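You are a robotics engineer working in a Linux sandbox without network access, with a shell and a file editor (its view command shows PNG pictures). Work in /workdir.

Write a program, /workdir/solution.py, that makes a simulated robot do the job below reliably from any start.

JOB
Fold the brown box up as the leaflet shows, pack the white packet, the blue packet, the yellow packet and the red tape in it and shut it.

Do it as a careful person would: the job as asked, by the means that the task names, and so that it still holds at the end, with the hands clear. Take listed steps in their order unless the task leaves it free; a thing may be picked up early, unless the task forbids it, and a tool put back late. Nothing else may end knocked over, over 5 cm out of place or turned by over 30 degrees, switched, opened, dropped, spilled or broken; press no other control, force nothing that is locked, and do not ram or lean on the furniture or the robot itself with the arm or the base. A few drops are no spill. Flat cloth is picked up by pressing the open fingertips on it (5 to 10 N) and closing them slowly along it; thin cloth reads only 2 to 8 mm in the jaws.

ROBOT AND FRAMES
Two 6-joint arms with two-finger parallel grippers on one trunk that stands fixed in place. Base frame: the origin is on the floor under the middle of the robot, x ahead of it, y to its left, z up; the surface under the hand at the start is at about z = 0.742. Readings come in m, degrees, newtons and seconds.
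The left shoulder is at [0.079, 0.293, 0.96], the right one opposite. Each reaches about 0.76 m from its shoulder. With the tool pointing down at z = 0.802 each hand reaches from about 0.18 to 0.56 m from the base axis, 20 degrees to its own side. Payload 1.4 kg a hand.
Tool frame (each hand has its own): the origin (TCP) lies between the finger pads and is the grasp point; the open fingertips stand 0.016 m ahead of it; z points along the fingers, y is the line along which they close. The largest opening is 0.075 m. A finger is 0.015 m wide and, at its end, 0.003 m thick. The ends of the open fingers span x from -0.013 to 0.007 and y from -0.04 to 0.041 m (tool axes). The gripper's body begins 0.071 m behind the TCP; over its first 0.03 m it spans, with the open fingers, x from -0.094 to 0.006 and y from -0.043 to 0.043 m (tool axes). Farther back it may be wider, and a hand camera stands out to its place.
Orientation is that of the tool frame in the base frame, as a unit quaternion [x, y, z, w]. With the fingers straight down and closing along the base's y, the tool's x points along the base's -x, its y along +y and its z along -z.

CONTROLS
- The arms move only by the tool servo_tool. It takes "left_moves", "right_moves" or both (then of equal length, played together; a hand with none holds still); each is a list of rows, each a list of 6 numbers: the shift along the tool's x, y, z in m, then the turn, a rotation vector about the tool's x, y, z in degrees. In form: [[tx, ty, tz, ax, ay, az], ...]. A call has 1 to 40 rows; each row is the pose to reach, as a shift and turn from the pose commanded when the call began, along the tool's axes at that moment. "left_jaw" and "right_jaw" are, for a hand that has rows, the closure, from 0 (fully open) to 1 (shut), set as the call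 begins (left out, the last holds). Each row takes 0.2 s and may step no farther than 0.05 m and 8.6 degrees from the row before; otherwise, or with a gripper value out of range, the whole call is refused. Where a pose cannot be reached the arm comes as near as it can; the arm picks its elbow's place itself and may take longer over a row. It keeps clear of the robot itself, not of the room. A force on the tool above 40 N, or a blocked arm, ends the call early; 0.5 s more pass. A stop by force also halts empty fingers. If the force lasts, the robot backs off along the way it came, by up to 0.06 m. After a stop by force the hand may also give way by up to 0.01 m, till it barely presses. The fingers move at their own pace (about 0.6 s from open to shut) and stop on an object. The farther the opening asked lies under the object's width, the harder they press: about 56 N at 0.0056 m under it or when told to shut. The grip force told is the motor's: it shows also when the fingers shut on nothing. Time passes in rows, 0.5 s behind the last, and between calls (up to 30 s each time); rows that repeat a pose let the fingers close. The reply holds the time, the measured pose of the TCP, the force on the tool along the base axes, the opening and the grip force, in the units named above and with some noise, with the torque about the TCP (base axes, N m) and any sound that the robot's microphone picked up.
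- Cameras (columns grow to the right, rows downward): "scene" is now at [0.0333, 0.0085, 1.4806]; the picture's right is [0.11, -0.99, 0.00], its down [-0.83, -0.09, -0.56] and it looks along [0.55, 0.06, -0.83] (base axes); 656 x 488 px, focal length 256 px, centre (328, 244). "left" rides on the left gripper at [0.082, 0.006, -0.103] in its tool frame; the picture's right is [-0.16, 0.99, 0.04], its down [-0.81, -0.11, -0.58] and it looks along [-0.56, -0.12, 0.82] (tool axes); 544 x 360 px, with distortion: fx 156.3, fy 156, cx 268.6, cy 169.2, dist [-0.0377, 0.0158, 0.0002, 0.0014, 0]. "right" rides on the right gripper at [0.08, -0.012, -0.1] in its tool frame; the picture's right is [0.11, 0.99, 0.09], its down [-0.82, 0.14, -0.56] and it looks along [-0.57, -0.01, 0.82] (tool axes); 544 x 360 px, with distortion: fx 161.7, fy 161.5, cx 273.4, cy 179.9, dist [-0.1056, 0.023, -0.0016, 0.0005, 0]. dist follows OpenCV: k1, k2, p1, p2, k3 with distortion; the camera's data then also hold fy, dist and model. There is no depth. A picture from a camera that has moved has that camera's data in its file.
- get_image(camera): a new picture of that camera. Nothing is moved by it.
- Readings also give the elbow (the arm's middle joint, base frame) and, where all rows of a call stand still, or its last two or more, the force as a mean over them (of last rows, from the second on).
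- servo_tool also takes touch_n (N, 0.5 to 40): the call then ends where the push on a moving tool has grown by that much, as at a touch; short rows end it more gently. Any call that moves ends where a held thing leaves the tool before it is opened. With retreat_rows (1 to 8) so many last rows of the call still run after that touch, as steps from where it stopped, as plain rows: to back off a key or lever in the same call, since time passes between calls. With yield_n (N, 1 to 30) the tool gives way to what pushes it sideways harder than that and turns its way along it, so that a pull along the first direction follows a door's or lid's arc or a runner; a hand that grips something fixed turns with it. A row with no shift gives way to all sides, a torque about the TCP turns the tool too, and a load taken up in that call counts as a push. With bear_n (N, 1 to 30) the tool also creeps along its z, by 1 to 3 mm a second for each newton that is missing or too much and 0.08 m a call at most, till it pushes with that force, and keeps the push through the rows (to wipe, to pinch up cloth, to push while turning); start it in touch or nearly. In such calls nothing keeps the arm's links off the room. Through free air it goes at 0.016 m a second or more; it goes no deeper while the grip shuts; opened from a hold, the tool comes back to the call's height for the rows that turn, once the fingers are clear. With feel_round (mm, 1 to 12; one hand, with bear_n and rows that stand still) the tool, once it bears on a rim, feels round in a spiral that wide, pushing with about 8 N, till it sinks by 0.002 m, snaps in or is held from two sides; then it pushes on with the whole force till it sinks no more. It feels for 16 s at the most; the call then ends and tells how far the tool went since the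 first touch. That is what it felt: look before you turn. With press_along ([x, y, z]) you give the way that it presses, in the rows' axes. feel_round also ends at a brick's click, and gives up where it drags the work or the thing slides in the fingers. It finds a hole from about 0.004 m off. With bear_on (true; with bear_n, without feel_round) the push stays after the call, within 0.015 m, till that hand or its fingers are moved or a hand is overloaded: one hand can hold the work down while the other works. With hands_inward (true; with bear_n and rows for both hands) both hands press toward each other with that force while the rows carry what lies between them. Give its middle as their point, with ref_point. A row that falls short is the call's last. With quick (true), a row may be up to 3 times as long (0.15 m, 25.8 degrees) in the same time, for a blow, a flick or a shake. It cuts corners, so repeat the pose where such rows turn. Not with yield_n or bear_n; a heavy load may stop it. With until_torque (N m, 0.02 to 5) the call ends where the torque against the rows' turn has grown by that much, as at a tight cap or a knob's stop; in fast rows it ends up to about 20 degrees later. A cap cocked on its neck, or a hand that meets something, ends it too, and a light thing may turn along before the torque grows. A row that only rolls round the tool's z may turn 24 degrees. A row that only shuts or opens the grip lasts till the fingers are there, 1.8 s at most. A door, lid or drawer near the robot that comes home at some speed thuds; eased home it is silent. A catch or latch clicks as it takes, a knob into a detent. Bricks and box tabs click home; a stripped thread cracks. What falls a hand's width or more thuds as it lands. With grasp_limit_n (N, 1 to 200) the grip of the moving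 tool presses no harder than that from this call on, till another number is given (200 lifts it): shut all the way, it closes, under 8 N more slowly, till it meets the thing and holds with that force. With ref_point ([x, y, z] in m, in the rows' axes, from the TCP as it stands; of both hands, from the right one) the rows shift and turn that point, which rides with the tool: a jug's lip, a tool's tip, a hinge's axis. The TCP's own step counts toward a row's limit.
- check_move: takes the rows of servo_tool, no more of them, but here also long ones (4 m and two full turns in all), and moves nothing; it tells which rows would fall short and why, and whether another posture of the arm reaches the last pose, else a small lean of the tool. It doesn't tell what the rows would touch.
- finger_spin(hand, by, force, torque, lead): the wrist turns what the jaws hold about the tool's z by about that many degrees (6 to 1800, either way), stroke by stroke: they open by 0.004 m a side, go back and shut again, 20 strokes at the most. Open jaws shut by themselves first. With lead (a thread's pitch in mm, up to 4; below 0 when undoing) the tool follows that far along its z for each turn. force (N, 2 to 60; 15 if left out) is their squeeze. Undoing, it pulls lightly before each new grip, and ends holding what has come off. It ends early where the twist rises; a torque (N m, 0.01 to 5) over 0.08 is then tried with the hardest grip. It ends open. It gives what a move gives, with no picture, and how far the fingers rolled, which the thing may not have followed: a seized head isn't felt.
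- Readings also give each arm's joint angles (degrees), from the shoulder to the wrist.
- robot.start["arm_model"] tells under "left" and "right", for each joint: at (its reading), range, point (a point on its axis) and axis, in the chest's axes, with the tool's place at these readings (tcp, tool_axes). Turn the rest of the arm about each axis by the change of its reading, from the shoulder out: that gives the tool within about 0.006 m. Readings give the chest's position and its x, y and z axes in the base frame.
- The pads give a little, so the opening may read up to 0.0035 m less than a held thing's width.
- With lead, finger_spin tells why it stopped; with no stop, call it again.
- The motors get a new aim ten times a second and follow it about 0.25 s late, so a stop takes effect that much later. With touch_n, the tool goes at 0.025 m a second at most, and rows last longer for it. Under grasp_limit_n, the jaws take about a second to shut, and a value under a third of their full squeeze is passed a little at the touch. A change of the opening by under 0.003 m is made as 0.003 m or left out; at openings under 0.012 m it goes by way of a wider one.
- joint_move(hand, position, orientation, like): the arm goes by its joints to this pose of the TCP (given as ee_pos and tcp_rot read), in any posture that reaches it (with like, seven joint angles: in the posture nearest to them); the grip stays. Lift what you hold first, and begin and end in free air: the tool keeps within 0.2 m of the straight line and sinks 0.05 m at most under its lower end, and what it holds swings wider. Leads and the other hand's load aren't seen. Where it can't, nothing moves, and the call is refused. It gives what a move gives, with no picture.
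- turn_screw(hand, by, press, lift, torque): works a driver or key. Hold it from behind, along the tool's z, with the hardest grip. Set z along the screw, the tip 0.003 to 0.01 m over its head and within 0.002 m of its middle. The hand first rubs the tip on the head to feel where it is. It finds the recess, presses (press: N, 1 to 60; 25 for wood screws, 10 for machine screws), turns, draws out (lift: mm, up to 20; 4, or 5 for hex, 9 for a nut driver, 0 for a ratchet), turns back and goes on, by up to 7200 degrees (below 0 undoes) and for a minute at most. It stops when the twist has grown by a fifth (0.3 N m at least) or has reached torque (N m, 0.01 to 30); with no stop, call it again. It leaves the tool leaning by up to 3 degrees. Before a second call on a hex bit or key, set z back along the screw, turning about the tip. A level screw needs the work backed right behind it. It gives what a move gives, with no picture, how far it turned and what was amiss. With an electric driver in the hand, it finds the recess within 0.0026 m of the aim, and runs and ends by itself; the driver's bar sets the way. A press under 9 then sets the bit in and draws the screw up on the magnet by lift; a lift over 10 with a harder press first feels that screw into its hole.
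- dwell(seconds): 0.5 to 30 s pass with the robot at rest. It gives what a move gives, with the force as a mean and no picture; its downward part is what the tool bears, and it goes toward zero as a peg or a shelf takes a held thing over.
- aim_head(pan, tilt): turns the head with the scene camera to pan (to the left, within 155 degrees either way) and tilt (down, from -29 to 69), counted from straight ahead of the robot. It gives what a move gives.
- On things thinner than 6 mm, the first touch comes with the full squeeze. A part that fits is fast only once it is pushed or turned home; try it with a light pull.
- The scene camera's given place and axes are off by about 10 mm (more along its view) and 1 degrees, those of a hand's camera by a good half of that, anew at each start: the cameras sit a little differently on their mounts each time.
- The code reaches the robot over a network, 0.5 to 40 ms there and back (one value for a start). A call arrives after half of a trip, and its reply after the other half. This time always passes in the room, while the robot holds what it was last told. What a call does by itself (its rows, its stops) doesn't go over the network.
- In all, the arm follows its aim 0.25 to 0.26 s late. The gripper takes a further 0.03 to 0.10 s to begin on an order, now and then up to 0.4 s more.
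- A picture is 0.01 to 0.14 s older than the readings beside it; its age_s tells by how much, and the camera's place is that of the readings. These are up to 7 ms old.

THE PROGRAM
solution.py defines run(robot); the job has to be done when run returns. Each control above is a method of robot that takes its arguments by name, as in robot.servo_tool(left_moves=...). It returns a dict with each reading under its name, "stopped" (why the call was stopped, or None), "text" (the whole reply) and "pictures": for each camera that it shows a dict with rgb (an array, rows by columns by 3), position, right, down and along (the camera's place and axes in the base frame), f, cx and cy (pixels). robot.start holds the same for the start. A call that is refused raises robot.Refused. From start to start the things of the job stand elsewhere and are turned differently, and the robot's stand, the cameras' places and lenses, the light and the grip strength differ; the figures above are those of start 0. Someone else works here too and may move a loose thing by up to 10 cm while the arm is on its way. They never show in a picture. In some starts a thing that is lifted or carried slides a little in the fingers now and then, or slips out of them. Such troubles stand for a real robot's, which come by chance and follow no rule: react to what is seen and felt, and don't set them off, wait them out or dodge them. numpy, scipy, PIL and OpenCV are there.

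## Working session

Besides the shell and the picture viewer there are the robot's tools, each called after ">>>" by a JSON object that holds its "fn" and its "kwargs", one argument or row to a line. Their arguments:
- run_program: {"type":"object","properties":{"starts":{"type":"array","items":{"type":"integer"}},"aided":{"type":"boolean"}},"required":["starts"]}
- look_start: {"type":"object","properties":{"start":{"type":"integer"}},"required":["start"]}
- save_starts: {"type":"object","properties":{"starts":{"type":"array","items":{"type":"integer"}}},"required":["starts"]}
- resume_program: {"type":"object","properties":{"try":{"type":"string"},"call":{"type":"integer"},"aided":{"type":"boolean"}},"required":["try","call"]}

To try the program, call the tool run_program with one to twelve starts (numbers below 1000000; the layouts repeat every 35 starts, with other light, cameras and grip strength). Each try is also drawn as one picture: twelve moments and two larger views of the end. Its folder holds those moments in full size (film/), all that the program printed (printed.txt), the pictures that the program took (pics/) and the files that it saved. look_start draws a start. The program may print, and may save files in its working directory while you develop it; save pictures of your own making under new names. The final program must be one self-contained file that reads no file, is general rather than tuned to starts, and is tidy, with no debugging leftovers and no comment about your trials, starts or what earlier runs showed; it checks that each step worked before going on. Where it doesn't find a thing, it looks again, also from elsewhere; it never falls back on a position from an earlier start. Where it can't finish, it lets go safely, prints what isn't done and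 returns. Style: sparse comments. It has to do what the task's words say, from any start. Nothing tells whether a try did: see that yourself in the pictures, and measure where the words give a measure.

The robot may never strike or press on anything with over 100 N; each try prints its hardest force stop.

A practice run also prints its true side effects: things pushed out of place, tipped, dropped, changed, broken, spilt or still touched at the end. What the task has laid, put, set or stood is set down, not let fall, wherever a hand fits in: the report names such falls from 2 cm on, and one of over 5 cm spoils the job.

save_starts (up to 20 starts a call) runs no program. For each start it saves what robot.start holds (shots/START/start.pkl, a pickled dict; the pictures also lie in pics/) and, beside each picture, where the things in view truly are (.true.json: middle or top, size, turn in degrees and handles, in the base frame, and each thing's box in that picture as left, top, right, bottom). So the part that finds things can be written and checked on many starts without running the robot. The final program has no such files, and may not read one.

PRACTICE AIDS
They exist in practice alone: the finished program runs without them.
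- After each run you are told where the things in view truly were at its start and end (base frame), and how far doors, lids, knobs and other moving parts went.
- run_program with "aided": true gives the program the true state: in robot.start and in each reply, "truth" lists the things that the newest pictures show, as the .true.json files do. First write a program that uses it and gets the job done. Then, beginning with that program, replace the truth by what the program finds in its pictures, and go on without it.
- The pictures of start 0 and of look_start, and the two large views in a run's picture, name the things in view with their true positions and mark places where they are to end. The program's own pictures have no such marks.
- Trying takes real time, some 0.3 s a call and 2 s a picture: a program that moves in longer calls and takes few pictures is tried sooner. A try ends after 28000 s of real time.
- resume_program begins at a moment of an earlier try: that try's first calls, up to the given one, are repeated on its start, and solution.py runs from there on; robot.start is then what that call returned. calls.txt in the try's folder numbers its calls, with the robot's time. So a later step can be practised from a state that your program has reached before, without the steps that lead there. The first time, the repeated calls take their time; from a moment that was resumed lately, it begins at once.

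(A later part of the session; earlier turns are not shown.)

>>> {"fn": "run_program", "kwargs": {
  "starts": [0,2,6,11,13,16,17,22,28,29,33],
  "aided": true
}}

```text
start 0: the program ran to its end; ended at 61 s after 37 calls; force stops 0; side effects: none; picture: runs/072_start0/film.png
truly, at the start (base frame, m): brown box middle [0.477, -0.112, 0.743], turned -168.0 degrees; white packet middle [0.636, 0.15, 0.753], turned -162.0 degrees; brown box inside top [0.477, -0.113, 0.745], turned -168.0 degrees; blue packet middle [0.384, 0.172, 0.752], turned 8.0 degrees; yellow packet middle [0.716, 0.172, 0.752], turned 163.0 degrees; red tape middle [0.513, 0.161, 0.751], turned -162.0 degrees; brown box right side middle [0.362, -0.136, 0.743], turned to 0.0 degrees (shut 90.0, open 0.0); brown box right front ear middle [0.337, -0.016, 0.743], turned to -0.0 degrees (shut 90.0, open 0.0); large buffing wheel middle [0.311, 0.322, 0.749], turned -113.0 degrees; brown box inner wall middle [0.44, 0.064, 0.743], turned to 0.0 degrees (shut 90.0, open 0.0); brown box right back ear middle [0.387, -0.255, 0.743], turned to 0.0 degrees (shut 90.0, open 0.0); brown box wall top middle [0.446, 0.036, 0.743], turned to -0.0 degrees (shut 90.0, open 0.0); small buffing wheel middle [0.431, 0.339, 0.749], turned -111.0 degrees; brown box front wall middle [0.451, 0.008, 0.743], turned to -0.0 degrees (shut 90.0, open 0.0); knurled nut middle [0.513, 0.301, 0.749], turned 61.0 degrees; medium buffing wheel middle [0.198, 0.311, 0.749], turned -28.0 degrees
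truly, at the end (base frame, m): brown box middle [0.477, -0.112, 0.743], turned -168.0 degrees; white packet middle [0.636, 0.15, 0.753], turned -162.0 degrees; brown box inside top [0.477, -0.113, 0.745], turned -168.0 degrees; blue packet middle [0.384, 0.172, 0.752], turned 8.0 degrees; yellow packet middle [0.716, 0.172, 0.752], turned 163.0 degrees; red tape middle [0.513, 0.161, 0.751], turned -162.0 degrees; polishing case middle [0.274, 0.587, 0.779], turned -86.0 degrees; medium buffing wheel middle [0.198, 0.311, 0.749], turned -28.0 degrees; large buffing wheel middle [0.311, 0.322, 0.749], turned -113.0 degrees; white polish bar middle [0.463, 0.528, 0.754], turned -84.0 degrees; brown polish bar middle [0.468, 0.471, 0.754], turned -82.0 degrees; brown box right lid wing middle [0.421, -0.371, 0.743], turned to 0.0 degrees (shut 90.0, open 0.0); oil bottle middle [0.478, 0.419, 0.78], turned -70.0 degrees; green polish bar middle [0.482, 0.585, 0.754], turned -76.0 degrees; small buffing wheel middle [0.431, 0.339, 0.749], turned -111.0 degrees; wax tin middle [0.475, 0.672, 0.755], turned -41.0 degrees
truly, parts that move: brown box right side turns from 90 (shut) to 0 (open) degrees: 0 at the start, 0 to 0 on the way, 0 at the end; brown box right front ear turns from 90 (shut) to 0 (open) degrees: -0 at the start, -0 to -0 on the way, -0 at the end; brown box inner wall turns from 90 (shut) to 0 (open) degrees: 0 at the start, 0 to 0 on the way, 0 at the end; brown box right back ear turns from 90 (shut) to 0 (open) degrees: 0 at the start, 0 to 0 on the way, 0 at the end; brown box wall top turns from 90 (shut) to 0 (open) degrees: -0 at the start, -0 to -0 on the way, -0 at the end; brown box front wall turns from 90 (shut) to 0 (open) degrees: -0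 at the start, -0 to -0 on the way, -0 at the end; brown box back wall turns from 90 (shut) to 0 (open) degrees: -0 at the start, -0 to -0 on the way, -0 at the end; brown box right lid wing turns from 90 (shut) to 0 (open) degrees: 0 at the start, 0 to 0 on the way, 0 at the end

start 2: the program ran to its end; ended at 70 s after 38 calls; force stops 0; side effects: none; picture: runs/072_start2/film.png
truly, at the start (base frame, m): brown box middle [0.343, -0.131, 0.732], turned 160.0 degrees; white packet middle [0.36, 0.114, 0.742], turned -33.0 degrees; brown box inside top [0.343, -0.133, 0.734], turned 160.0 degrees; blue packet middle [0.575, 0.004, 0.741], turned 15.0 degrees; yellow packet middle [0.488, 0.123, 0.741], turned -110.0 degrees; red tape middle [0.29, 0.138, 0.74], turned 70.0 degrees; brown box right side middle [0.233, -0.092, 0.732], turned to 0.0 degrees (shut 90.0, open 0.0); small buffing wheel middle [0.37, 0.229, 0.738], turned -90.0 degrees; brown box back wall middle [0.302, -0.246, 0.732], turned to -0.0 degrees (shut 90.0, open 0.0); large buffing wheel middle [0.258, 0.269, 0.738], turned -96.0 degrees; oil bottle middle [0.387, 0.294, 0.769], turned -149.0 degrees; brown box right back ear middle [0.192, -0.206, 0.732], turned to 0.0 degrees (shut 90.0, open 0.0); brown box right front ear middle [0.275, 0.023, 0.732], turned to -0.0 degrees (shut 90.0, open 0.0); brown box front wall middle [0.385, -0.016, 0.732], turned to -0.0 degrees (shut 90.0, open 0.0); brown box left side middle [0.454, -0.171, 0.732], turned to 0.0 degrees (shut 90.0, open 0.0); brown box inner wall middle [0.404, 0.038, 0.732], turned to 0.0 degrees (shut 90.0, open 0.0)
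truly, at the end (base frame, m): brown box middle [0.343, -0.131, 0.732], turned 160.0 degrees; white packet middle [0.36, 0.114, 0.742], turned -33.0 degrees; brown box inside top [0.343, -0.133, 0.734], turned 160.0 degrees; blue packet middle [0.575, 0.004, 0.741], turned 15.0 degrees; yellow packet middle [0.488, 0.123, 0.741], turned -110.0 degrees; red tape middle [0.29, 0.138, 0.74], turned 70.0 degrees; polishing case middle [0.269, 0.507, 0.768], turned -96.0 degrees; brown box lid flap middle [0.224, -0.462, 0.732], turned to 0.0 degrees (shut 90.0, open 0.0); brown box lid middle [0.262, -0.357, 0.732], turned to 0.0 degrees (shut 90.0, open 0.0); brown box right lid wing middle [0.161, -0.324, 0.732], turned to 0.0 degrees (shut 90.0, open 0.0); brown box left lid wing middle [0.362, -0.396, 0.732], turned to 0.0 degrees (shut 90.0, open 0.0); large buffing wheel middle [0.258, 0.269, 0.738], turned -96.0 degrees; oil bottle middle [0.387, 0.294, 0.769], turned -149.0 degrees; green polish bar middle [0.49, 0.527, 0.743], turned -94.0 degrees; brown polish bar middle [0.446, 0.364, 0.743], turned -48.0 degrees; brown box back wall middle [0.302, -0.246, 0.732], turned to -0.0 degrees (shut 90.0, open 0.0)
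truly, parts that move: brown box right side turns from 90 (shut) to 0 (open) degrees: 0 at the start, 0 to 0 on the way, 0 at the end; brown box back wall turns from 90 (shut) to 0 (open) degrees: -0 at the start, -0 to -0 on the way, -0 at the end; brown box right back ear turns from 90 (shut) to 0 (open) degrees: 0 at the start, 0 to 0 on the way, 0 at the end; brown box right front ear turns from 90 (shut) to 0 (open) degrees: -0 at the start, -0 to -0 on the way, -0 at the end; brown box front wall turns from 90 (shut) to 0 (open) degrees: -0 at the start, -0 to -0 on the way, -0 at the end; brown box left side turns from 90 (shut) to 0 (open) degrees: 0 at the start, 0 to 0 on the way, 0 at the end; brown box inner wall turns from 90 (shut) to 0 (open) degrees: 0 at the start, 0 to 0 on the way, 0 at the end; brown box wall top turns from 90 (shut) to 0 (open) degrees: -0 at the start, -0 to -0 on the way, -0 at the end

start 6: the program ran to its end; ended at 65 s after 39 calls; force stops 0; side effects: none; picture: runs/072_start6/film.png
truly, at the start (base frame, m): brown box middle [0.527, -0.214, 0.745], turned 158.0 degrees; white packet middle [0.698, 0.067, 0.754], turned -80.0 degrees; brown box inside top [0.527, -0.216, 0.746], turned 158.0 degrees; blue packet middle [0.509, 0.132, 0.754], turned -77.0 degrees; yellow packet middle [0.623, 0.079, 0.753], turned 143.0 degrees; red tape middle [0.44, 0.099, 0.753], turned 156.0 degrees; polishing case middle [0.403, 0.553, 0.78], turned -93.0 degrees; medium buffing wheel middle [0.307, 0.301, 0.75], turned -129.0 degrees; brown box right side middle [0.419, -0.17, 0.745], turned to 0.0 degrees (shut 90.0, open 0.0); brown box right back ear middle [0.373, -0.283, 0.745], turned to 0.0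 degrees (shut 90.0, open 0.0); brown box right front ear middle [0.466, -0.057, 0.745], turned to -0.0 degrees (shut 90.0, open 0.0); large buffing wheel middle [0.425, 0.255, 0.75], turned -126.0 degrees; brown box right lid wing middle [0.336, -0.398, 0.745], turned to 0.0 degrees (shut 90.0, open 0.0); brown box back wall middle [0.481, -0.328, 0.745], turned to -0.0 degrees (shut 90.0, open 0.0); small buffing wheel middle [0.497, 0.271, 0.75], turned -110.0 degrees; white polish bar middle [0.577, 0.479, 0.755], turned -93.0 degrees
truly, at the end (base frame, m): brown box middle [0.527, -0.214, 0.745], turned 158.0 degrees; white packet middle [0.698, 0.067, 0.754], turned -80.0 degrees; brown box inside top [0.527, -0.216, 0.746], turned 158.0 degrees; blue packet middle [0.509, 0.132, 0.754], turned -77.0 degrees; yellow packet middle [0.623, 0.079, 0.753], turned 143.0 degrees; red tape middle [0.44, 0.099, 0.753], turned 156.0 degrees; brown box right lid wing middle [0.336, -0.398, 0.745], turned to 0.0 degrees (shut 90.0, open 0.0); brown box lid flap middle [0.394, -0.54, 0.745], turned to 0.0 degrees (shut 90.0, open 0.0); polishing case middle [0.403, 0.553, 0.78], turned -93.0 degrees; medium buffing wheel middle [0.307, 0.301, 0.75], turned -129.0 degrees; brown box lid middle [0.437, -0.436, 0.745], turned to 0.0 degrees (shut 90.0, open 0.0); brown box right back ear middle [0.373, -0.283, 0.745], turned to 0.0 degrees (shut 90.0, open 0.0); brown box back wall middle [0.481, -0.328, 0.745], turned to -0.0 degrees (shut 90.0, open 0.0); brown box left lid wing middle [0.535, -0.48, 0.745], turned to 0.0 degrees (shut 90.0, open 0.0); large buffing wheel middle [0.425, 0.255, 0.75], turned -126.0 degrees
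truly, parts that move: brown box right side turns from 90 (shut) to 0 (open) degrees: 0 at the start, 0 to 0 on the way, 0 at the end; brown box right back ear turns from 90 (shut) to 0 (open) degrees: 0 at the start, 0 to 0 on the way, 0 at the end; brown box right front ear turns from 90 (shut) to 0 (open) degrees: -0 at the start, -0 to -0 on the way, -0 at the end; brown box right lid wing turns from 90 (shut) to 0 (open) degrees: 0 at the start, 0 to 0 on the way, 0 at the end; brown box back wall turns from 90 (shut) to 0 (open) degrees: -0 at the start, -0 to -0 on the way, -0 at the end; brown box front wall turns from 90 (shut) to 0 (open) degrees: -0 at the start, -0 to -0 on the way, -0 at the end; brown box wall top turns from 90 (shut) to 0 (open) degrees: -0 at the start, -0 to -0 on the way, -0 at the end; brown box lid turns from 90 (shut) to 0 (open) degrees: 0 at the start, 0 to 0 on the way, 0 at the end

start 11: the program ran to its end; ended at 58 s after 36 calls; force stops 0; side effects: none; picture: runs/072_start11/film.png
truly, at the start (base frame, m): brown box middle [0.353, -0.222, 0.737], turned -178.0 degrees; white packet middle [0.469, 0.031, 0.747], turned -86.0 degrees; brown box inside top [0.353, -0.224, 0.739], turned -178.0 degrees; blue packet middle [0.423, 0.141, 0.746], turned -23.0 degrees; yellow packet middle [0.59, 0.116, 0.746], turned 100.0 degrees; red tape middle [0.342, 0.101, 0.745], turned -73.0 degrees; white polish bar middle [0.398, 0.488, 0.748], turned -90.0 degrees; brown box front wall middle [0.348, -0.1, 0.737], turned to -0.0 degrees (shut 90.0, open 0.0); oil bottle middle [0.335, 0.366, 0.774], turned -46.0 degrees; green polish bar middle [0.449, 0.555, 0.748], turned -80.0 degrees; brown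 box wall top middle [0.346, -0.071, 0.737], turned to -0.0 degrees (shut 90.0, open 0.0); brown polish bar middle [0.446, 0.42, 0.748], turned -59.0 degrees; brown box left side middle [0.47, -0.217, 0.737], turned to 0.0 degrees (shut 90.0, open 0.0); brown box inner wall middle [0.345, -0.042, 0.737], turned to 0.0 degrees (shut 90.0, open 0.0); brown box left front ear middle [0.464, -0.094, 0.737], turned to -0.0 degrees (shut 90.0, open 0.0); polishing case middle [0.208, 0.556, 0.773], turned -97.0 degrees
truly, at the end (base frame, m): brown box middle [0.353, -0.222, 0.737], turned -178.0 degrees; white packet middle [0.469, 0.031, 0.747], turned -86.0 degrees; brown box inside top [0.353, -0.224, 0.739], turned -178.0 degrees; blue packet middle [0.423, 0.141, 0.746], turned -23.0 degrees; yellow packet middle [0.59, 0.116, 0.746], turned 100.0 degrees; red tape middle [0.342, 0.101, 0.745], turned -73.0 degrees; polishing case middle [0.208, 0.556, 0.773], turned -97.0 degrees; brown box right lid wing middle [0.256, -0.469, 0.737], turned to 0.0 degrees (shut 90.0, open 0.0); oil bottle middle [0.335, 0.366, 0.774], turned -46.0 degrees; brown box right back ear middle [0.241, -0.349, 0.737], turned to 0.0 degrees (shut 90.0, open 0.0); brown box lid middle [0.363, -0.461, 0.737], turned to 0.0 degrees (shut 90.0, open 0.0); brown box lid flap middle [0.368, -0.573, 0.737], turned to 0.0 degrees (shut 90.0, open 0.0); white polish bar middle [0.398, 0.488, 0.748], turned -90.0 degrees; medium buffing wheel middle [0.181, 0.298, 0.743], turned -137.0 degrees; large buffing wheel middle [0.261, 0.29, 0.743], turned -118.0 degrees; brown box back wall middle [0.358, -0.344, 0.737], turned to -0.0 degrees (shut 90.0, open 0.0)
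truly, parts that move: brown box front wall turns from 90 (shut) to 0 (open) degrees: -0 at the start, -0 to -0 on the way, -0 at the end; brown box wall top turns from 90 (shut) to 0 (open) degrees: -0 at the start, -0 to -0 on the way, -0 at the end; brown box left side turns from 90 (shut) to 0 (open) degrees: 0 at the start, 0 to 0 on the way, 0 at the end; brown box inner wall turns from 90 (shut) to 0 (open) degrees: 0 at the start, 0 to 0 on the way, 0 at the end; brown box left front ear turns from 90 (shut) to 0 (open) degrees: -0 at the start, -0 to -0 on the way, -0 at the end; brown box right side turns from 90 (shut) to 0 (open) degrees: 0 at the start, 0 to 0 on the way, 0 at the end; brown box right front ear turns from 90 (shut) to 0 (open) degrees: -0 at the start, -0 to -0 on the way, -0 at the end; brown box back wall turns from 90 (shut) to 0 (open) degrees: -0 at the start, -0 to -0 on the way, -0 at the end

start 13: the program ran to its end; ended at 75 s after 39 calls; force stops 0; side effects: none; picture: runs/072_start13/film.png
truly, at the start (base frame, m): brown box middle [0.384, -0.126, 0.743], turned 151.0 degrees; white packet middle [0.514, 0.12, 0.752], turned -22.0 degrees; brown box inside top [0.384, -0.127, 0.744], turned 151.0 degrees; blue packet middle [0.305, 0.274, 0.752], turned 91.0 degrees; yellow packet middle [0.329, 0.147, 0.751], turned 64.0 degrees; red tape middle [0.433, 0.222, 0.751], turned 38.0 degrees; brown box right side middle [0.282, -0.07, 0.743], turned to 0.0 degrees (shut 90.0, open 0.0); brown box right back ear middle [0.223, -0.177, 0.743], turned to 0.0 degrees (shut 90.0, open 0.0); brown box back wall middle [0.326, -0.233, 0.743], turned to -0.0 degrees (shut 90.0, open 0.0); small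 buffing wheel middle [0.399, 0.346, 0.748], turned -96.0 degrees; brown box right front ear middle [0.341, 0.038, 0.743], turned to -0.0 degrees (shut 90.0, open 0.0); brown box front wall middle [0.443, -0.019, 0.743], turned to -0.0 degrees (shut 90.0, open 0.0); brown box left side middle [0.487, -0.182, 0.743], turned to 0.0 degrees (shut 90.0, open 0.0); large buffing wheel middle [0.256, 0.352, 0.748], turned -91.0 degrees; brown box wall top middle [0.457, 0.007, 0.743], turned to -0.0 degrees (shut 90.0, open 0.0); brown box inner wall middle [0.471, 0.032, 0.743], turned to -0.0 degrees (shut 90.0, open 0.0)
truly, at the end (base frame, m): brown box middle [0.384, -0.126, 0.743], turned 151.0 degrees; white packet middle [0.514, 0.12, 0.752], turned -22.0 degrees; brown box inside top [0.384, -0.127, 0.744], turned 151.0 degrees; blue packet middle [0.305, 0.274, 0.752], turned 91.0 degrees; yellow packet middle [0.329, 0.147, 0.751], turned 64.0 degrees; red tape middle [0.433, 0.222, 0.751], turned 38.0 degrees; polishing case middle [0.246, 0.591, 0.778], turned -91.0 degrees; brown box lid flap middle [0.215, -0.434, 0.743], turned to 0.0 degrees (shut 90.0, open 0.0); large buffing wheel middle [0.256, 0.352, 0.748], turned -91.0 degrees; brown box lid middle [0.269, -0.336, 0.743], turned to 0.0 degrees (shut 90.0, open 0.0); brown box left lid wing middle [0.362, -0.39, 0.743], turned to 0.0 degrees (shut 90.0, open 0.0); knurled nut middle [0.395, 0.416, 0.749], turned 54.0 degrees; white polish bar middle [0.421, 0.569, 0.753], turned -89.0 degrees; brown polish bar middle [0.438, 0.506, 0.753], turned -100.0 degrees; brown box right lid wing middle [0.174, -0.287, 0.743], turned to 0.0 degrees (shut 90.0, open 0.0); oil bottle middle [0.457, 0.439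, 0.779], turned -89.0 degrees
truly, parts that move: brown box right side turns from 90 (shut) to 0 (open) degrees: 0 at the start, 0 to 0 on the way, 0 at the end; brown box right back ear turns from 90 (shut) to 0 (open) degrees: 0 at the start, 0 to 0 on the way, 0 at the end; brown box back wall turns from 90 (shut) to 0 (open) degrees: -0 at the start, -0 to -0 on the way, -0 at the end; brown box right front ear turns from 90 (shut) to 0 (open) degrees: -0 at the start, -0 to -0 on the way, -0 at the end; brown box front wall turns from 90 (shut) to 0 (open) degrees: -0 at the start, -0 to -0 on the way, -0 at the end; brown box left side turns from 90 (shut) to 0 (open) degrees: 0 at the start, 0 to 0 on the way, 0 at the end; brown box wall top turns from 90 (shut) to 0 (open) degrees: -0 at the start, -0 to -0 on the way, -0 at the end; brown box inner wall turns from 90 (shut) to 0 (open) degrees: -0 at the start, -0 to -0 on the way, -0 at the end

start 16: the program ran to its end; ended at 72 s after 38 calls; force stops 0; side effects: none; picture: runs/072_start16/film.png
truly, at the start (base frame, m): brown box middle [0.315, -0.138, 0.736], turned 146.0 degrees; white packet middle [0.426, 0.205, 0.746], turned -108.0 degrees; brown box inside top [0.314, -0.14, 0.738], turned 146.0 degrees; blue packet middle [0.469, 0.127, 0.745], turned -112.0 degrees; yellow packet middle [0.369, 0.112, 0.745], turned 29.0 degrees; red tape middle [0.547, 0.008, 0.744], turned 51.0 degrees; brown box right front ear middle [0.287, 0.029, 0.736], turned to -0.0 degrees (shut 90.0, open 0.0); brown box right side middle [0.218, -0.072, 0.736], turned to 0.0 degrees (shut 90.0, open 0.0); large buffing wheel middle [0.476, 0.294, 0.742], turned -151.0 degrees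; brown box inner wall middle [0.416, 0.01, 0.736], turned to 0.0 degrees (shut 90.0, open 0.0); brown box front wall middle [0.384, -0.037, 0.736], turned to -0.0 degrees (shut 90.0, open 0.0); brown box left side middle [0.411, -0.204, 0.736], turned to 0.0 degrees (shut 90.0, open 0.0); brown box wall top middle [0.4, -0.014, 0.736], turned to -0.0 degrees (shut 90.0, open 0.0); brown box back wall middle [0.246, -0.239, 0.736], turned to -0.0 degrees (shut 90.0, open 0.0); brown box right back ear middle [0.149, -0.173, 0.736], turned to 0.0 degrees (shut 90.0, open 0.0); brown box left front ear middle [0.48, -0.103, 0.736], turned to -0.0 degrees (shut 90.0, open 0.0)
truly, at the end (base frame, m): brown box middle [0.315, -0.138, 0.736], turned 146.0 degrees; white packet middle [0.426, 0.205, 0.746], turned -108.0 degrees; brown box inside top [0.314, -0.14, 0.738], turned 146.0 degrees; blue packet middle [0.469, 0.127, 0.745], turned -112.0 degrees; yellow packet middle [0.369, 0.112, 0.745], turned 29.0 degrees; red tape middle [0.547, 0.008, 0.744], turned 51.0 degrees; brown box lid flap middle [0.116, -0.429, 0.736], turned to 0.0 degrees (shut 90.0, open 0.0); brown box left lid wing middle [0.266, -0.399, 0.736], turned to 0.0 degrees (shut 90.0, open 0.0); brown box lid middle [0.18, -0.336, 0.736], turned to 0.0 degrees (shut 90.0, open 0.0); brown box left back ear middle [0.342, -0.305, 0.736], turned to 0.0 degrees (shut 90.0, open 0.0); medium buffing wheel middle [0.418, 0.386, 0.742], turned -97.0 degrees; brown box back wall middle [0.246, -0.239, 0.736], turned to -0.0 degrees (shut 90.0, open 0.0); box leaflet middle [0.516, -0.335, 0.868], turned -128.0 degrees
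truly, parts that move: brown box right front ear turns from 90 (shut) to 0 (open) degrees: -0 at the start, -0 to -0 on the way, -0 at the end; brown box right side turns from 90 (shut) to 0 (open) degrees: 0 at the start, 0 to 0 on the way, 0 at the end; brown box inner wall turns from 90 (shut) to 0 (open) degrees: 0 at the start, 0 to 0 on the way, 0 at the end; brown box front wall turns from 90 (shut) to 0 (open) degrees: -0 at the start, -0 to -0 on the way, -0 at the end; brown box left side turns from 90 (shut) to 0 (open) degrees: 0 at the start, 0 to 0 on the way, 0 at the end; brown box wall top turns from 90 (shut) to 0 (open) degrees: -0 at the start, -0 to -0 on the way, -0 at the end; brown box back wall turns from 90 (shut) to 0 (open) degrees: -0 at the start, -0 to -0 on the way, -0 at the end; brown box right back ear turns from 90 (shut) to 0 (open) degrees: 0 at the start, 0 to 0 on the way, 0 at the end

start 17: the program ran to its end; ended at 64 s after 39 calls; force stops 0; side effects: none; picture: runs/072_start17/film.png
truly, at the start (base frame, m): brown box middle [0.442, -0.321, 0.741], turned 169.0 degrees; white packet middle [0.45, -0.027, 0.751], turned -26.0 degrees; brown box inside top [0.442, -0.322, 0.743], turned 169.0 degrees; blue packet middle [0.354, -0.093, 0.75], turned 155.0 degrees; yellow packet middle [0.538, 0.043, 0.75], turned -180.0 degrees; red tape middle [0.664, -0.023, 0.749], turned -11.0 degrees; polishing case middle [0.345, 0.413, 0.777], turned -94.0 degrees; brown box right side middle [0.327, -0.299, 0.741], turned to 0.0 degrees (shut 90.0, open 0.0); brown box right front ear middle [0.35, -0.178, 0.741], turned to -0.0 degrees (shut 90.0, open 0.0); brown box right back ear middle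 [0.304, -0.418, 0.741], turned to 0.0 degrees (shut 90.0, open 0.0); brown box front wall middle [0.465, -0.201, 0.741], turned to -0.0 degrees (shut 90.0, open 0.0); brown box wall top middle [0.47, -0.172, 0.741], turned to -0.0 degrees (shut 90.0, open 0.0); brown box back wall middle [0.419, -0.441, 0.741], turned to -0.0 degrees (shut 90.0, open 0.0); brown box inner wall middle [0.475, -0.144, 0.741], turned to 0.0 degrees (shut 90.0, open 0.0); white polish bar middle [0.519, 0.384, 0.752], turned -92.0 degrees; oil bottle middle [0.486, 0.246, 0.778], turned -56.0 degrees
truly, at the end (base frame, m): brown box middle [0.442, -0.321, 0.741], turned 169.0 degrees; white packet middle [0.45, -0.027, 0.751], turned -26.0 degrees; brown box inside top [0.442, -0.322, 0.743], turned 169.0 degrees; blue packet middle [0.354, -0.093, 0.75], turned 155.0 degrees; yellow packet middle [0.538, 0.043, 0.75], turned -180.0 degrees; red tape middle [0.664, -0.023, 0.749], turned -11.0 degrees; brown box right lid wing middle [0.291, -0.539, 0.741], turned to 0.0 degrees (shut 90.0, open 0.0); brown box right back ear middle [0.304, -0.418, 0.741], turned to 0.0 degrees (shut 90.0, open 0.0); polishing case middle [0.345, 0.413, 0.777], turned -94.0 degrees; brown box lid middle [0.397, -0.556, 0.741], turned to 0.0 degrees (shut 90.0, open 0.0); brown box lid flap middle [0.376, -0.666, 0.741], turned to 0.0 degrees (shut 90.0, open 0.0); brown box back wall middle [0.419, -0.441, 0.741], turned to -0.0 degrees (shut 90.0, open 0.0); brown box right side middle [0.327, -0.299, 0.741], turned to 0.0 degrees (shut 90.0, open 0.0); brown box left lid wing middle [0.502, -0.579, 0.741], turned to 0.0 degrees (shut 90.0, open 0.0); brown box left back ear middle [0.534, -0.462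, 0.741], turned to 0.0 degrees (shut 90.0, open 0.0); white polish bar middle [0.519, 0.384, 0.752], turned -92.0 degrees
truly, parts that move: brown box right side turns from 90 (shut) to 0 (open) degrees: 0 at the start, 0 to 0 on the way, 0 at the end; brown box right front ear turns from 90 (shut) to 0 (open) degrees: -0 at the start, -0 to -0 on the way, -0 at the end; brown box right back ear turns from 90 (shut) to 0 (open) degrees: 0 at the start, 0 to 0 on the way, 0 at the end; brown box front wall turns from 90 (shut) to 0 (open) degrees: -0 at the start, -0 to -0 on the way, -0 at the end; brown box wall top turns from 90 (shut) to 0 (open) degrees: -0 at the start, -0 to -0 on the way, -0 at the end; brown box back wall turns from 90 (shut) to 0 (open) degrees: -0 at the start, -0 to -0 on the way, -0 at the end; brown box inner wall turns from 90 (shut) to 0 (open) degrees: 0 at the start, 0 to 0 on the way, 0 at the end; brown box left side turns from 90 (shut) to 0 (open) degrees: 0 at the start, 0 to 0 on the way, 0 at the end

start 22: the program ran to its end; ended at 70 s after 37 calls; force stops 0; side effects: none; picture: runs/072_start22/film.png
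truly, at the start (base frame, m): brown box middle [0.511, -0.081, 0.734], turned -163.0 degrees; white packet middle [0.438, 0.16, 0.744], turned 73.0 degrees; brown box inside top [0.512, -0.082, 0.736], turned -163.0 degrees; blue packet middle [0.538, 0.228, 0.743], turned -17.0 degrees; yellow packet middle [0.688, 0.286, 0.743], turned -157.0 degrees; red tape middle [0.627, 0.227, 0.742], turned 44.0 degrees; small buffing wheel middle [0.391, 0.332, 0.74], turned -93.0 degrees; brown box right front ear middle [0.363, 0.002, 0.734], turned to -0.0 degrees (shut 90.0, open 0.0); brown box right side middle [0.399, -0.115, 0.734], turned to 0.0 degrees (shut 90.0, open 0.0); large buffing wheel middle [0.298, 0.335, 0.74], turned -53.0 degrees; knurled nut middle [0.445, 0.363, 0.74], turned 53.0 degrees; brown box front wall middle [0.475, 0.036, 0.734], turned to -0.0 degrees (shut 90.0, open 0.0); brown box inner wall middle [0.458, 0.091, 0.734], turned to 0.0 degrees (shut 90.0, open 0.0); brown box right back ear middle [0.435, -0.231, 0.734], turned to 0.0 degrees (shut 90.0, open 0.0); medium buffing wheel middle [0.195, 0.346, 0.74], turned -85.0 degrees; brown box wall top middle [0.466, 0.064, 0.734], turned to -0.0 degrees (shut 90.0, open 0.0)
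truly, at the end (base frame, m): brown box middle [0.511, -0.081, 0.734], turned -163.0 degrees; white packet middle [0.438, 0.16, 0.744], turned 73.0 degrees; brown box inside top [0.512, -0.082, 0.736], turned -163.0 degrees; blue packet middle [0.538, 0.228, 0.743], turned -17.0 degrees; yellow packet middle [0.688, 0.286, 0.743], turned -157.0 degrees; red tape middle [0.627, 0.227, 0.742], turned 44.0 degrees; polishing case middle [0.275, 0.589, 0.77], turned -84.0 degrees; medium buffing wheel middle [0.195, 0.346, 0.74], turned -85.0 degrees; large buffing wheel middle [0.298, 0.335, 0.74], turned -53.0 degrees; brown polish bar middle [0.457, 0.531, 0.745], turned -80.0 degrees; white polish bar middle [0.467, 0.587, 0.745], turned -86.0 degrees; small buffing wheel middle [0.391, 0.332, 0.74], turned -93.0 degrees; oil bottle middle [0.49, 0.477, 0.771], turned -124.0 degrees; green polish bar middle [0.461, 0.641, 0.745], turned -93.0 degrees; knurled nut middle [0.445, 0.363, 0.74], turned 53.0 degrees; brown box right lid wing middle [0.481, -0.344, 0.734], turned to 0.0 degrees (shut 90.0, open 0.0)
truly, parts that move: brown box right front ear turns from 90 (shut) to 0 (open) degrees: -0 at the start, -0 to -0 on the way, -0 at the end; brown box right side turns from 90 (shut) to 0 (open) degrees: 0 at the start, 0 to 0 on the way, 0 at the end; brown box front wall turns from 90 (shut) to 0 (open) degrees: -0 at the start, -0 to -0 on the way, -0 at the end; brown box inner wall turns from 90 (shut) to 0 (open) degrees: 0 at the start, 0 to 0 on the way, 0 at the end; brown box right back ear turns from 90 (shut) to 0 (open) degrees: 0 at the start, 0 to 0 on the way, 0 at the end; brown box wall top turns from 90 (shut) to 0 (open) degrees: -0 at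 the start, -0 to -0 on the way, -0 at the end; brown box back wall turns from 90 (shut) to 0 (open) degrees: -0 at the start, -0 to -0 on the way, -0 at the end; brown box right lid wing turns from 90 (shut) to 0 (open) degrees: 0 at the start, 0 to 0 on the way, 0 at the end

start 28: the program ran to its end; ended at 61 s after 37 calls; force stops 0; side effects: none; picture: runs/072_start28/film.png
truly, at the start (base frame, m): brown box middle [0.477, -0.332, 0.732], turned 177.0 degrees; white packet middle [0.617, -0.117, 0.741], turned -167.0 degrees; brown box inside top [0.477, -0.334, 0.733], turned 177.0 degrees; blue packet middle [0.561, 0.027, 0.741], turned 37.0 degrees; yellow packet middle [0.421, -0.073, 0.74], turned -73.0 degrees; red tape middle [0.465, 0.01, 0.74], turned 147.0 degrees; polishing case middle [0.394, 0.421, 0.767], turned -91.0 degrees; brown polish bar middle [0.557, 0.315, 0.742], turned -90.0 degrees; brown box right side middle [0.36, -0.325, 0.732], turned to 0.0 degrees (shut 90.0, open 0.0); brown box right front ear middle [0.368, -0.203, 0.732], turned to -0.0 degrees (shut 90.0, open 0.0); white polish bar middle [0.612, 0.377, 0.742], turned -123.0 degrees; wax tin middle [0.595, 0.532, 0.743], turned -115.0 degrees; oil bottle middle [0.572, 0.256, 0.768], turned -65.0 degrees; green polish bar middle [0.62, 0.472, 0.742], turned -71.0 degrees; brown box right back ear middle [0.353, -0.447, 0.732], turned to 0.0 degrees (shut 90.0, open 0.0); medium buffing wheel middle [0.318, 0.171, 0.737], turned -99.0 degrees
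truly, at the end (base frame, m): brown box middle [0.477, -0.332, 0.732], turned 177.0 degrees; white packet middle [0.617, -0.117, 0.741], turned -167.0 degrees; brown box inside top [0.477, -0.334, 0.733], turned 177.0 degrees; blue packet middle [0.561, 0.027, 0.741], turned 37.0 degrees; yellow packet middle [0.421, -0.073, 0.74], turned -73.0 degrees; red tape middle [0.465, 0.01, 0.74], turned 147.0 degrees; brown box right lid wing middle [0.355, -0.568, 0.732], turned to 0.0 degrees (shut 90.0, open 0.0); brown box right back ear middle [0.353, -0.447, 0.732], turned to 0.0 degrees (shut 90.0, open 0.0); polishing case middle [0.394, 0.421, 0.767], turned -91.0 degrees; brown box right side middle [0.36, -0.325, 0.732], turned to 0.0 degrees (shut 90.0, open 0.0); brown box lid middle [0.463, -0.571, 0.732], turned to 0.0 degrees (shut 90.0, open 0.0); brown box back wall middle [0.47, -0.454, 0.732], turned to -0.0 degrees (shut 90.0, open 0.0); brown box lid flap middle [0.456, -0.683, 0.732], turned to 0.0 degrees (shut 90.0, open 0.0)
truly, parts that move: brown box right side turns from 90 (shut) to 0 (open) degrees: 0 at the start, 0 to 0 on the way, 0 at the end; brown box right front ear turns from 90 (shut) to 0 (open) degrees: -0 at the start, -0 to -0 on the way, -0 at the end; brown box right back ear turns from 90 (shut) to 0 (open) degrees: 0 at the start, 0 to 0 on the way, 0 at the end; brown box front wall turns from 90 (shut) to 0 (open) degrees: -0 at the start, -0 to -0 on the way, -0 at the end; brown box wall top turns from 90 (shut) to 0 (open) degrees: -0 at the start, -0 to -0 on the way, -0 at the end; brown box inner wall turns from 90 (shut) to 0 (open) degrees: 0 at the start, 0 to 0 on the way, 0 at the end; brown box back wall turns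 from 90 (shut) to 0 (open) degrees: -0 at the start, -0 to -0 on the way, -0 at the end; brown box right lid wing turns from 90 (shut) to 0 (open) degrees: 0 at the start, 0 to 0 on the way, 0 at the end

start 29: the program ran to its end; ended at 63 s after 39 calls; force stops 0; side effects: none; picture: runs/072_start29/film.png
truly, at the start (base frame, m): brown box middle [0.525, -0.228, 0.735], turned 160.0 degrees; white packet middle [0.458, 0.078, 0.744], turned -85.0 degrees; brown box inside top [0.524, -0.229, 0.736], turned 160.0 degrees; blue packet middle [0.414, 0.005, 0.744], turned 2.0 degrees; yellow packet middle [0.748, 0.073, 0.743], turned 3.0 degrees; red tape middle [0.532, 0.077, 0.743], turned -22.0 degrees; large buffing wheel middle [0.365, 0.23, 0.74], turned -86.0 degrees; small buffing wheel middle [0.45, 0.221, 0.74], turned -99.0 degrees; medium buffing wheel middle [0.287, 0.237, 0.74], turned -76.0 degrees; brown box right side middle [0.415, -0.187, 0.735], turned to 0.0 degrees (shut 90.0, open 0.0); knurled nut middle [0.533, 0.251, 0.741], turned 89.0 degrees; brown box right back ear middle [0.373, -0.302, 0.735], turned to 0.0 degrees (shut 90.0, open 0.0); oil bottle middle [0.536, 0.321, 0.771], turned -116.0 degrees; brown box right front ear middle [0.457, -0.072, 0.735], turned to -0.0 degrees (shut 90.0, open 0.0); brown box right lid wing middle [0.341, -0.419, 0.735], turned to 0.0 degrees (shut 90.0, open 0.0); brown box back wall middle [0.483, -0.342, 0.735], turned to -0.0 degrees (shut 90.0, open 0.0)
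truly, at the end (base frame, m): brown box middle [0.525, -0.228, 0.735], turned 160.0 degrees; white packet middle [0.458, 0.078, 0.744], turned -85.0 degrees; brown box inside top [0.524, -0.229, 0.736], turned 160.0 degrees; blue packet middle [0.414, 0.005, 0.744], turned 2.0 degrees; yellow packet middle [0.748, 0.073, 0.743], turned 3.0 degrees; red tape middle [0.532, 0.077, 0.743], turned -22.0 degrees; polishing case middle [0.316, 0.473, 0.77], turned -85.0 degrees; brown box right lid wing middle [0.341, -0.419, 0.735], turned to 0.0 degrees (shut 90.0, open 0.0); brown box lid flap middle [0.404, -0.558, 0.735], turned to 0.0 degrees (shut 90.0, open 0.0); brown box lid middle [0.443, -0.452, 0.735], turned to 0.0 degrees (shut 90.0, open 0.0); brown box right back ear middle [0.373, -0.302, 0.735], turned to 0.0 degrees (shut 90.0, open 0.0); white polish bar middle [0.492, 0.471, 0.745], turned -83.0 degrees; medium buffing wheel middle [0.287, 0.237, 0.74], turned -76.0 degrees; wax tin middle [0.501, 0.613, 0.746], turned -93.0 degrees; brown polish bar middle [0.513, 0.418, 0.745], turned -84.0 degrees; green polish bar middle [0.534, 0.535, 0.745], turned -68.0 degrees
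truly, parts that move: brown box right side turns from 90 (shut) to 0 (open) degrees: 0 at the start, 0 to 0 on the way, 0 at the end; brown box right back ear turns from 90 (shut) to 0 (open) degrees: 0 at the start, 0 to 0 on the way, 0 at the end; brown box right front ear turns from 90 (shut) to 0 (open) degrees: -0 at the start, -0 to -0 on the way, -0 at the end; brown box right lid wing turns from 90 (shut) to 0 (open) degrees: 0 at the start, 0 to 0 on the way, 0 at the end; brown box back wall turns from 90 (shut) to 0 (open) degrees: -0 at the start, -0 to -0 on the way, -0 at the end; brown box front wall turns from 90 (shut) to 0 (open) degrees: -0 at the start, -0 to -0 on the way, -0 at the end; brown box wall top turns from 90 (shut) to 0 (open) degrees: -0 at the start, -0 to -0 on the way, -0 at the end; brown box inner wall turns from 90 (shut) to 0 (open) degrees: -0 at the start, -0 to -0 on the way, -0 at the end

start 33: the program ran to its end; ended at 81 s after 38 calls; force stops 0; side effects: none; picture: runs/072_start33/film.png
truly, at the start (base frame, m): brown box middle [0.337, -0.055, 0.748], turned 137.0 degrees; white packet middle [0.511, 0.249, 0.757], turned 27.0 degrees; brown box inside top [0.336, -0.056, 0.749], turned 137.0 degrees; blue packet middle [0.705, -0.054, 0.757], turned -91.0 degrees; yellow packet middle [0.588, -0.039, 0.756], turned -139.0 degrees; red tape middle [0.555, 0.074, 0.756], turned 147.0 degrees; brown box right front ear middle [0.335, 0.115, 0.748], turned to -0.0 degrees (shut 90.0, open 0.0); brown box back wall middle [0.253, -0.144, 0.748], turned to -0.0 degrees (shut 90.0, open 0.0); brown box right side middle [0.251, 0.025, 0.748], turned to -0.0 degrees (shut 90.0, open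 0.0); brown box left side middle [0.422, -0.135, 0.748], turned to 0.0 degrees (shut 90.0, open 0.0); brown box left back ear middle [0.339, -0.224, 0.748], turned to 0.0 degrees (shut 90.0, open 0.0); brown box front wall middle [0.42, 0.035, 0.748], turned to -0.0 degrees (shut 90.0, open 0.0); brown box right back ear middle [0.168, -0.064, 0.748], turned to 0.0 degrees (shut 90.0, open 0.0); brown box wall top middle [0.44, 0.056, 0.748], turned to -0.0 degrees (shut 90.0, open 0.0); brown box inner wall middle [0.459, 0.076, 0.748], turned to 0.0 degrees (shut 90.0, open 0.0); brown box left front ear middle [0.506, -0.045, 0.748], turned to -0.0 degrees (shut 90.0, open 0.0)
truly, at the end (base frame, m): brown box middle [0.337, -0.055, 0.748], turned 137.0 degrees; white packet middle [0.511, 0.249, 0.757], turned 27.0 degrees; brown box inside top [0.336, -0.056, 0.749], turned 137.0 degrees; blue packet middle [0.705, -0.054, 0.757], turned -91.0 degrees; yellow packet middle [0.588, -0.039, 0.756], turned -139.0 degrees; red tape middle [0.555, 0.074, 0.756], turned 147.0 degrees; brown box left lid wing middle [0.249, -0.305, 0.748], turned to 0.0 degrees (shut 90.0, open 0.0); medium buffing wheel middle [0.456, 0.418, 0.753], turned -125.0 degrees; brown box lid middle [0.173, -0.23, 0.748], turned to 0.0 degrees (shut 90.0, open 0.0); battery cell middle [-0.112, -0.696, 0.785], turned 50.0 degrees; battery cell middle [-0.145, -0.667, 0.785], turned 50.0 degrees; brown box left back ear middle [0.339, -0.224, 0.748], turned to 0.0 degrees (shut 90.0, open 0.0); battery cell middle [-0.178, -0.639, 0.785], turned 50.0 degrees
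truly, parts that move: brown box right front ear turns from 90 (shut) to 0 (open) degrees: -0 at the start, -0 to -0 on the way, -0 at the end; brown box back wall turns from 90 (shut) to 0 (open) degrees: -0 at the start, -0 to -0 on the way, -0 at the end; brown box right side turns from 90 (shut) to 0 (open) degrees: -0 at the start, -0 to -0 on the way, -0 at the end; brown box left side turns from 90 (shut) to 0 (open) degrees: 0 at the start, 0 to 0 on the way, 0 at the end; brown box left back ear turns from 90 (shut) to 0 (open) degrees: 0 at the start, 0 to 0 on the way, 0 at the end; brown box front wall turns from 90 (shut) to 0 (open) degrees: -0 at the start, -0 to -0 on the way, -0 at the end; brown box right back ear turns from 90 (shut) to 0 (open) degrees: 0 at the start, 0 to 0 on the way, 0 at the end; brown box wall top turns from 90 (shut) to 0 (open) degrees: -0 at the start, -0 to -0 on the way, -0 at the end
```

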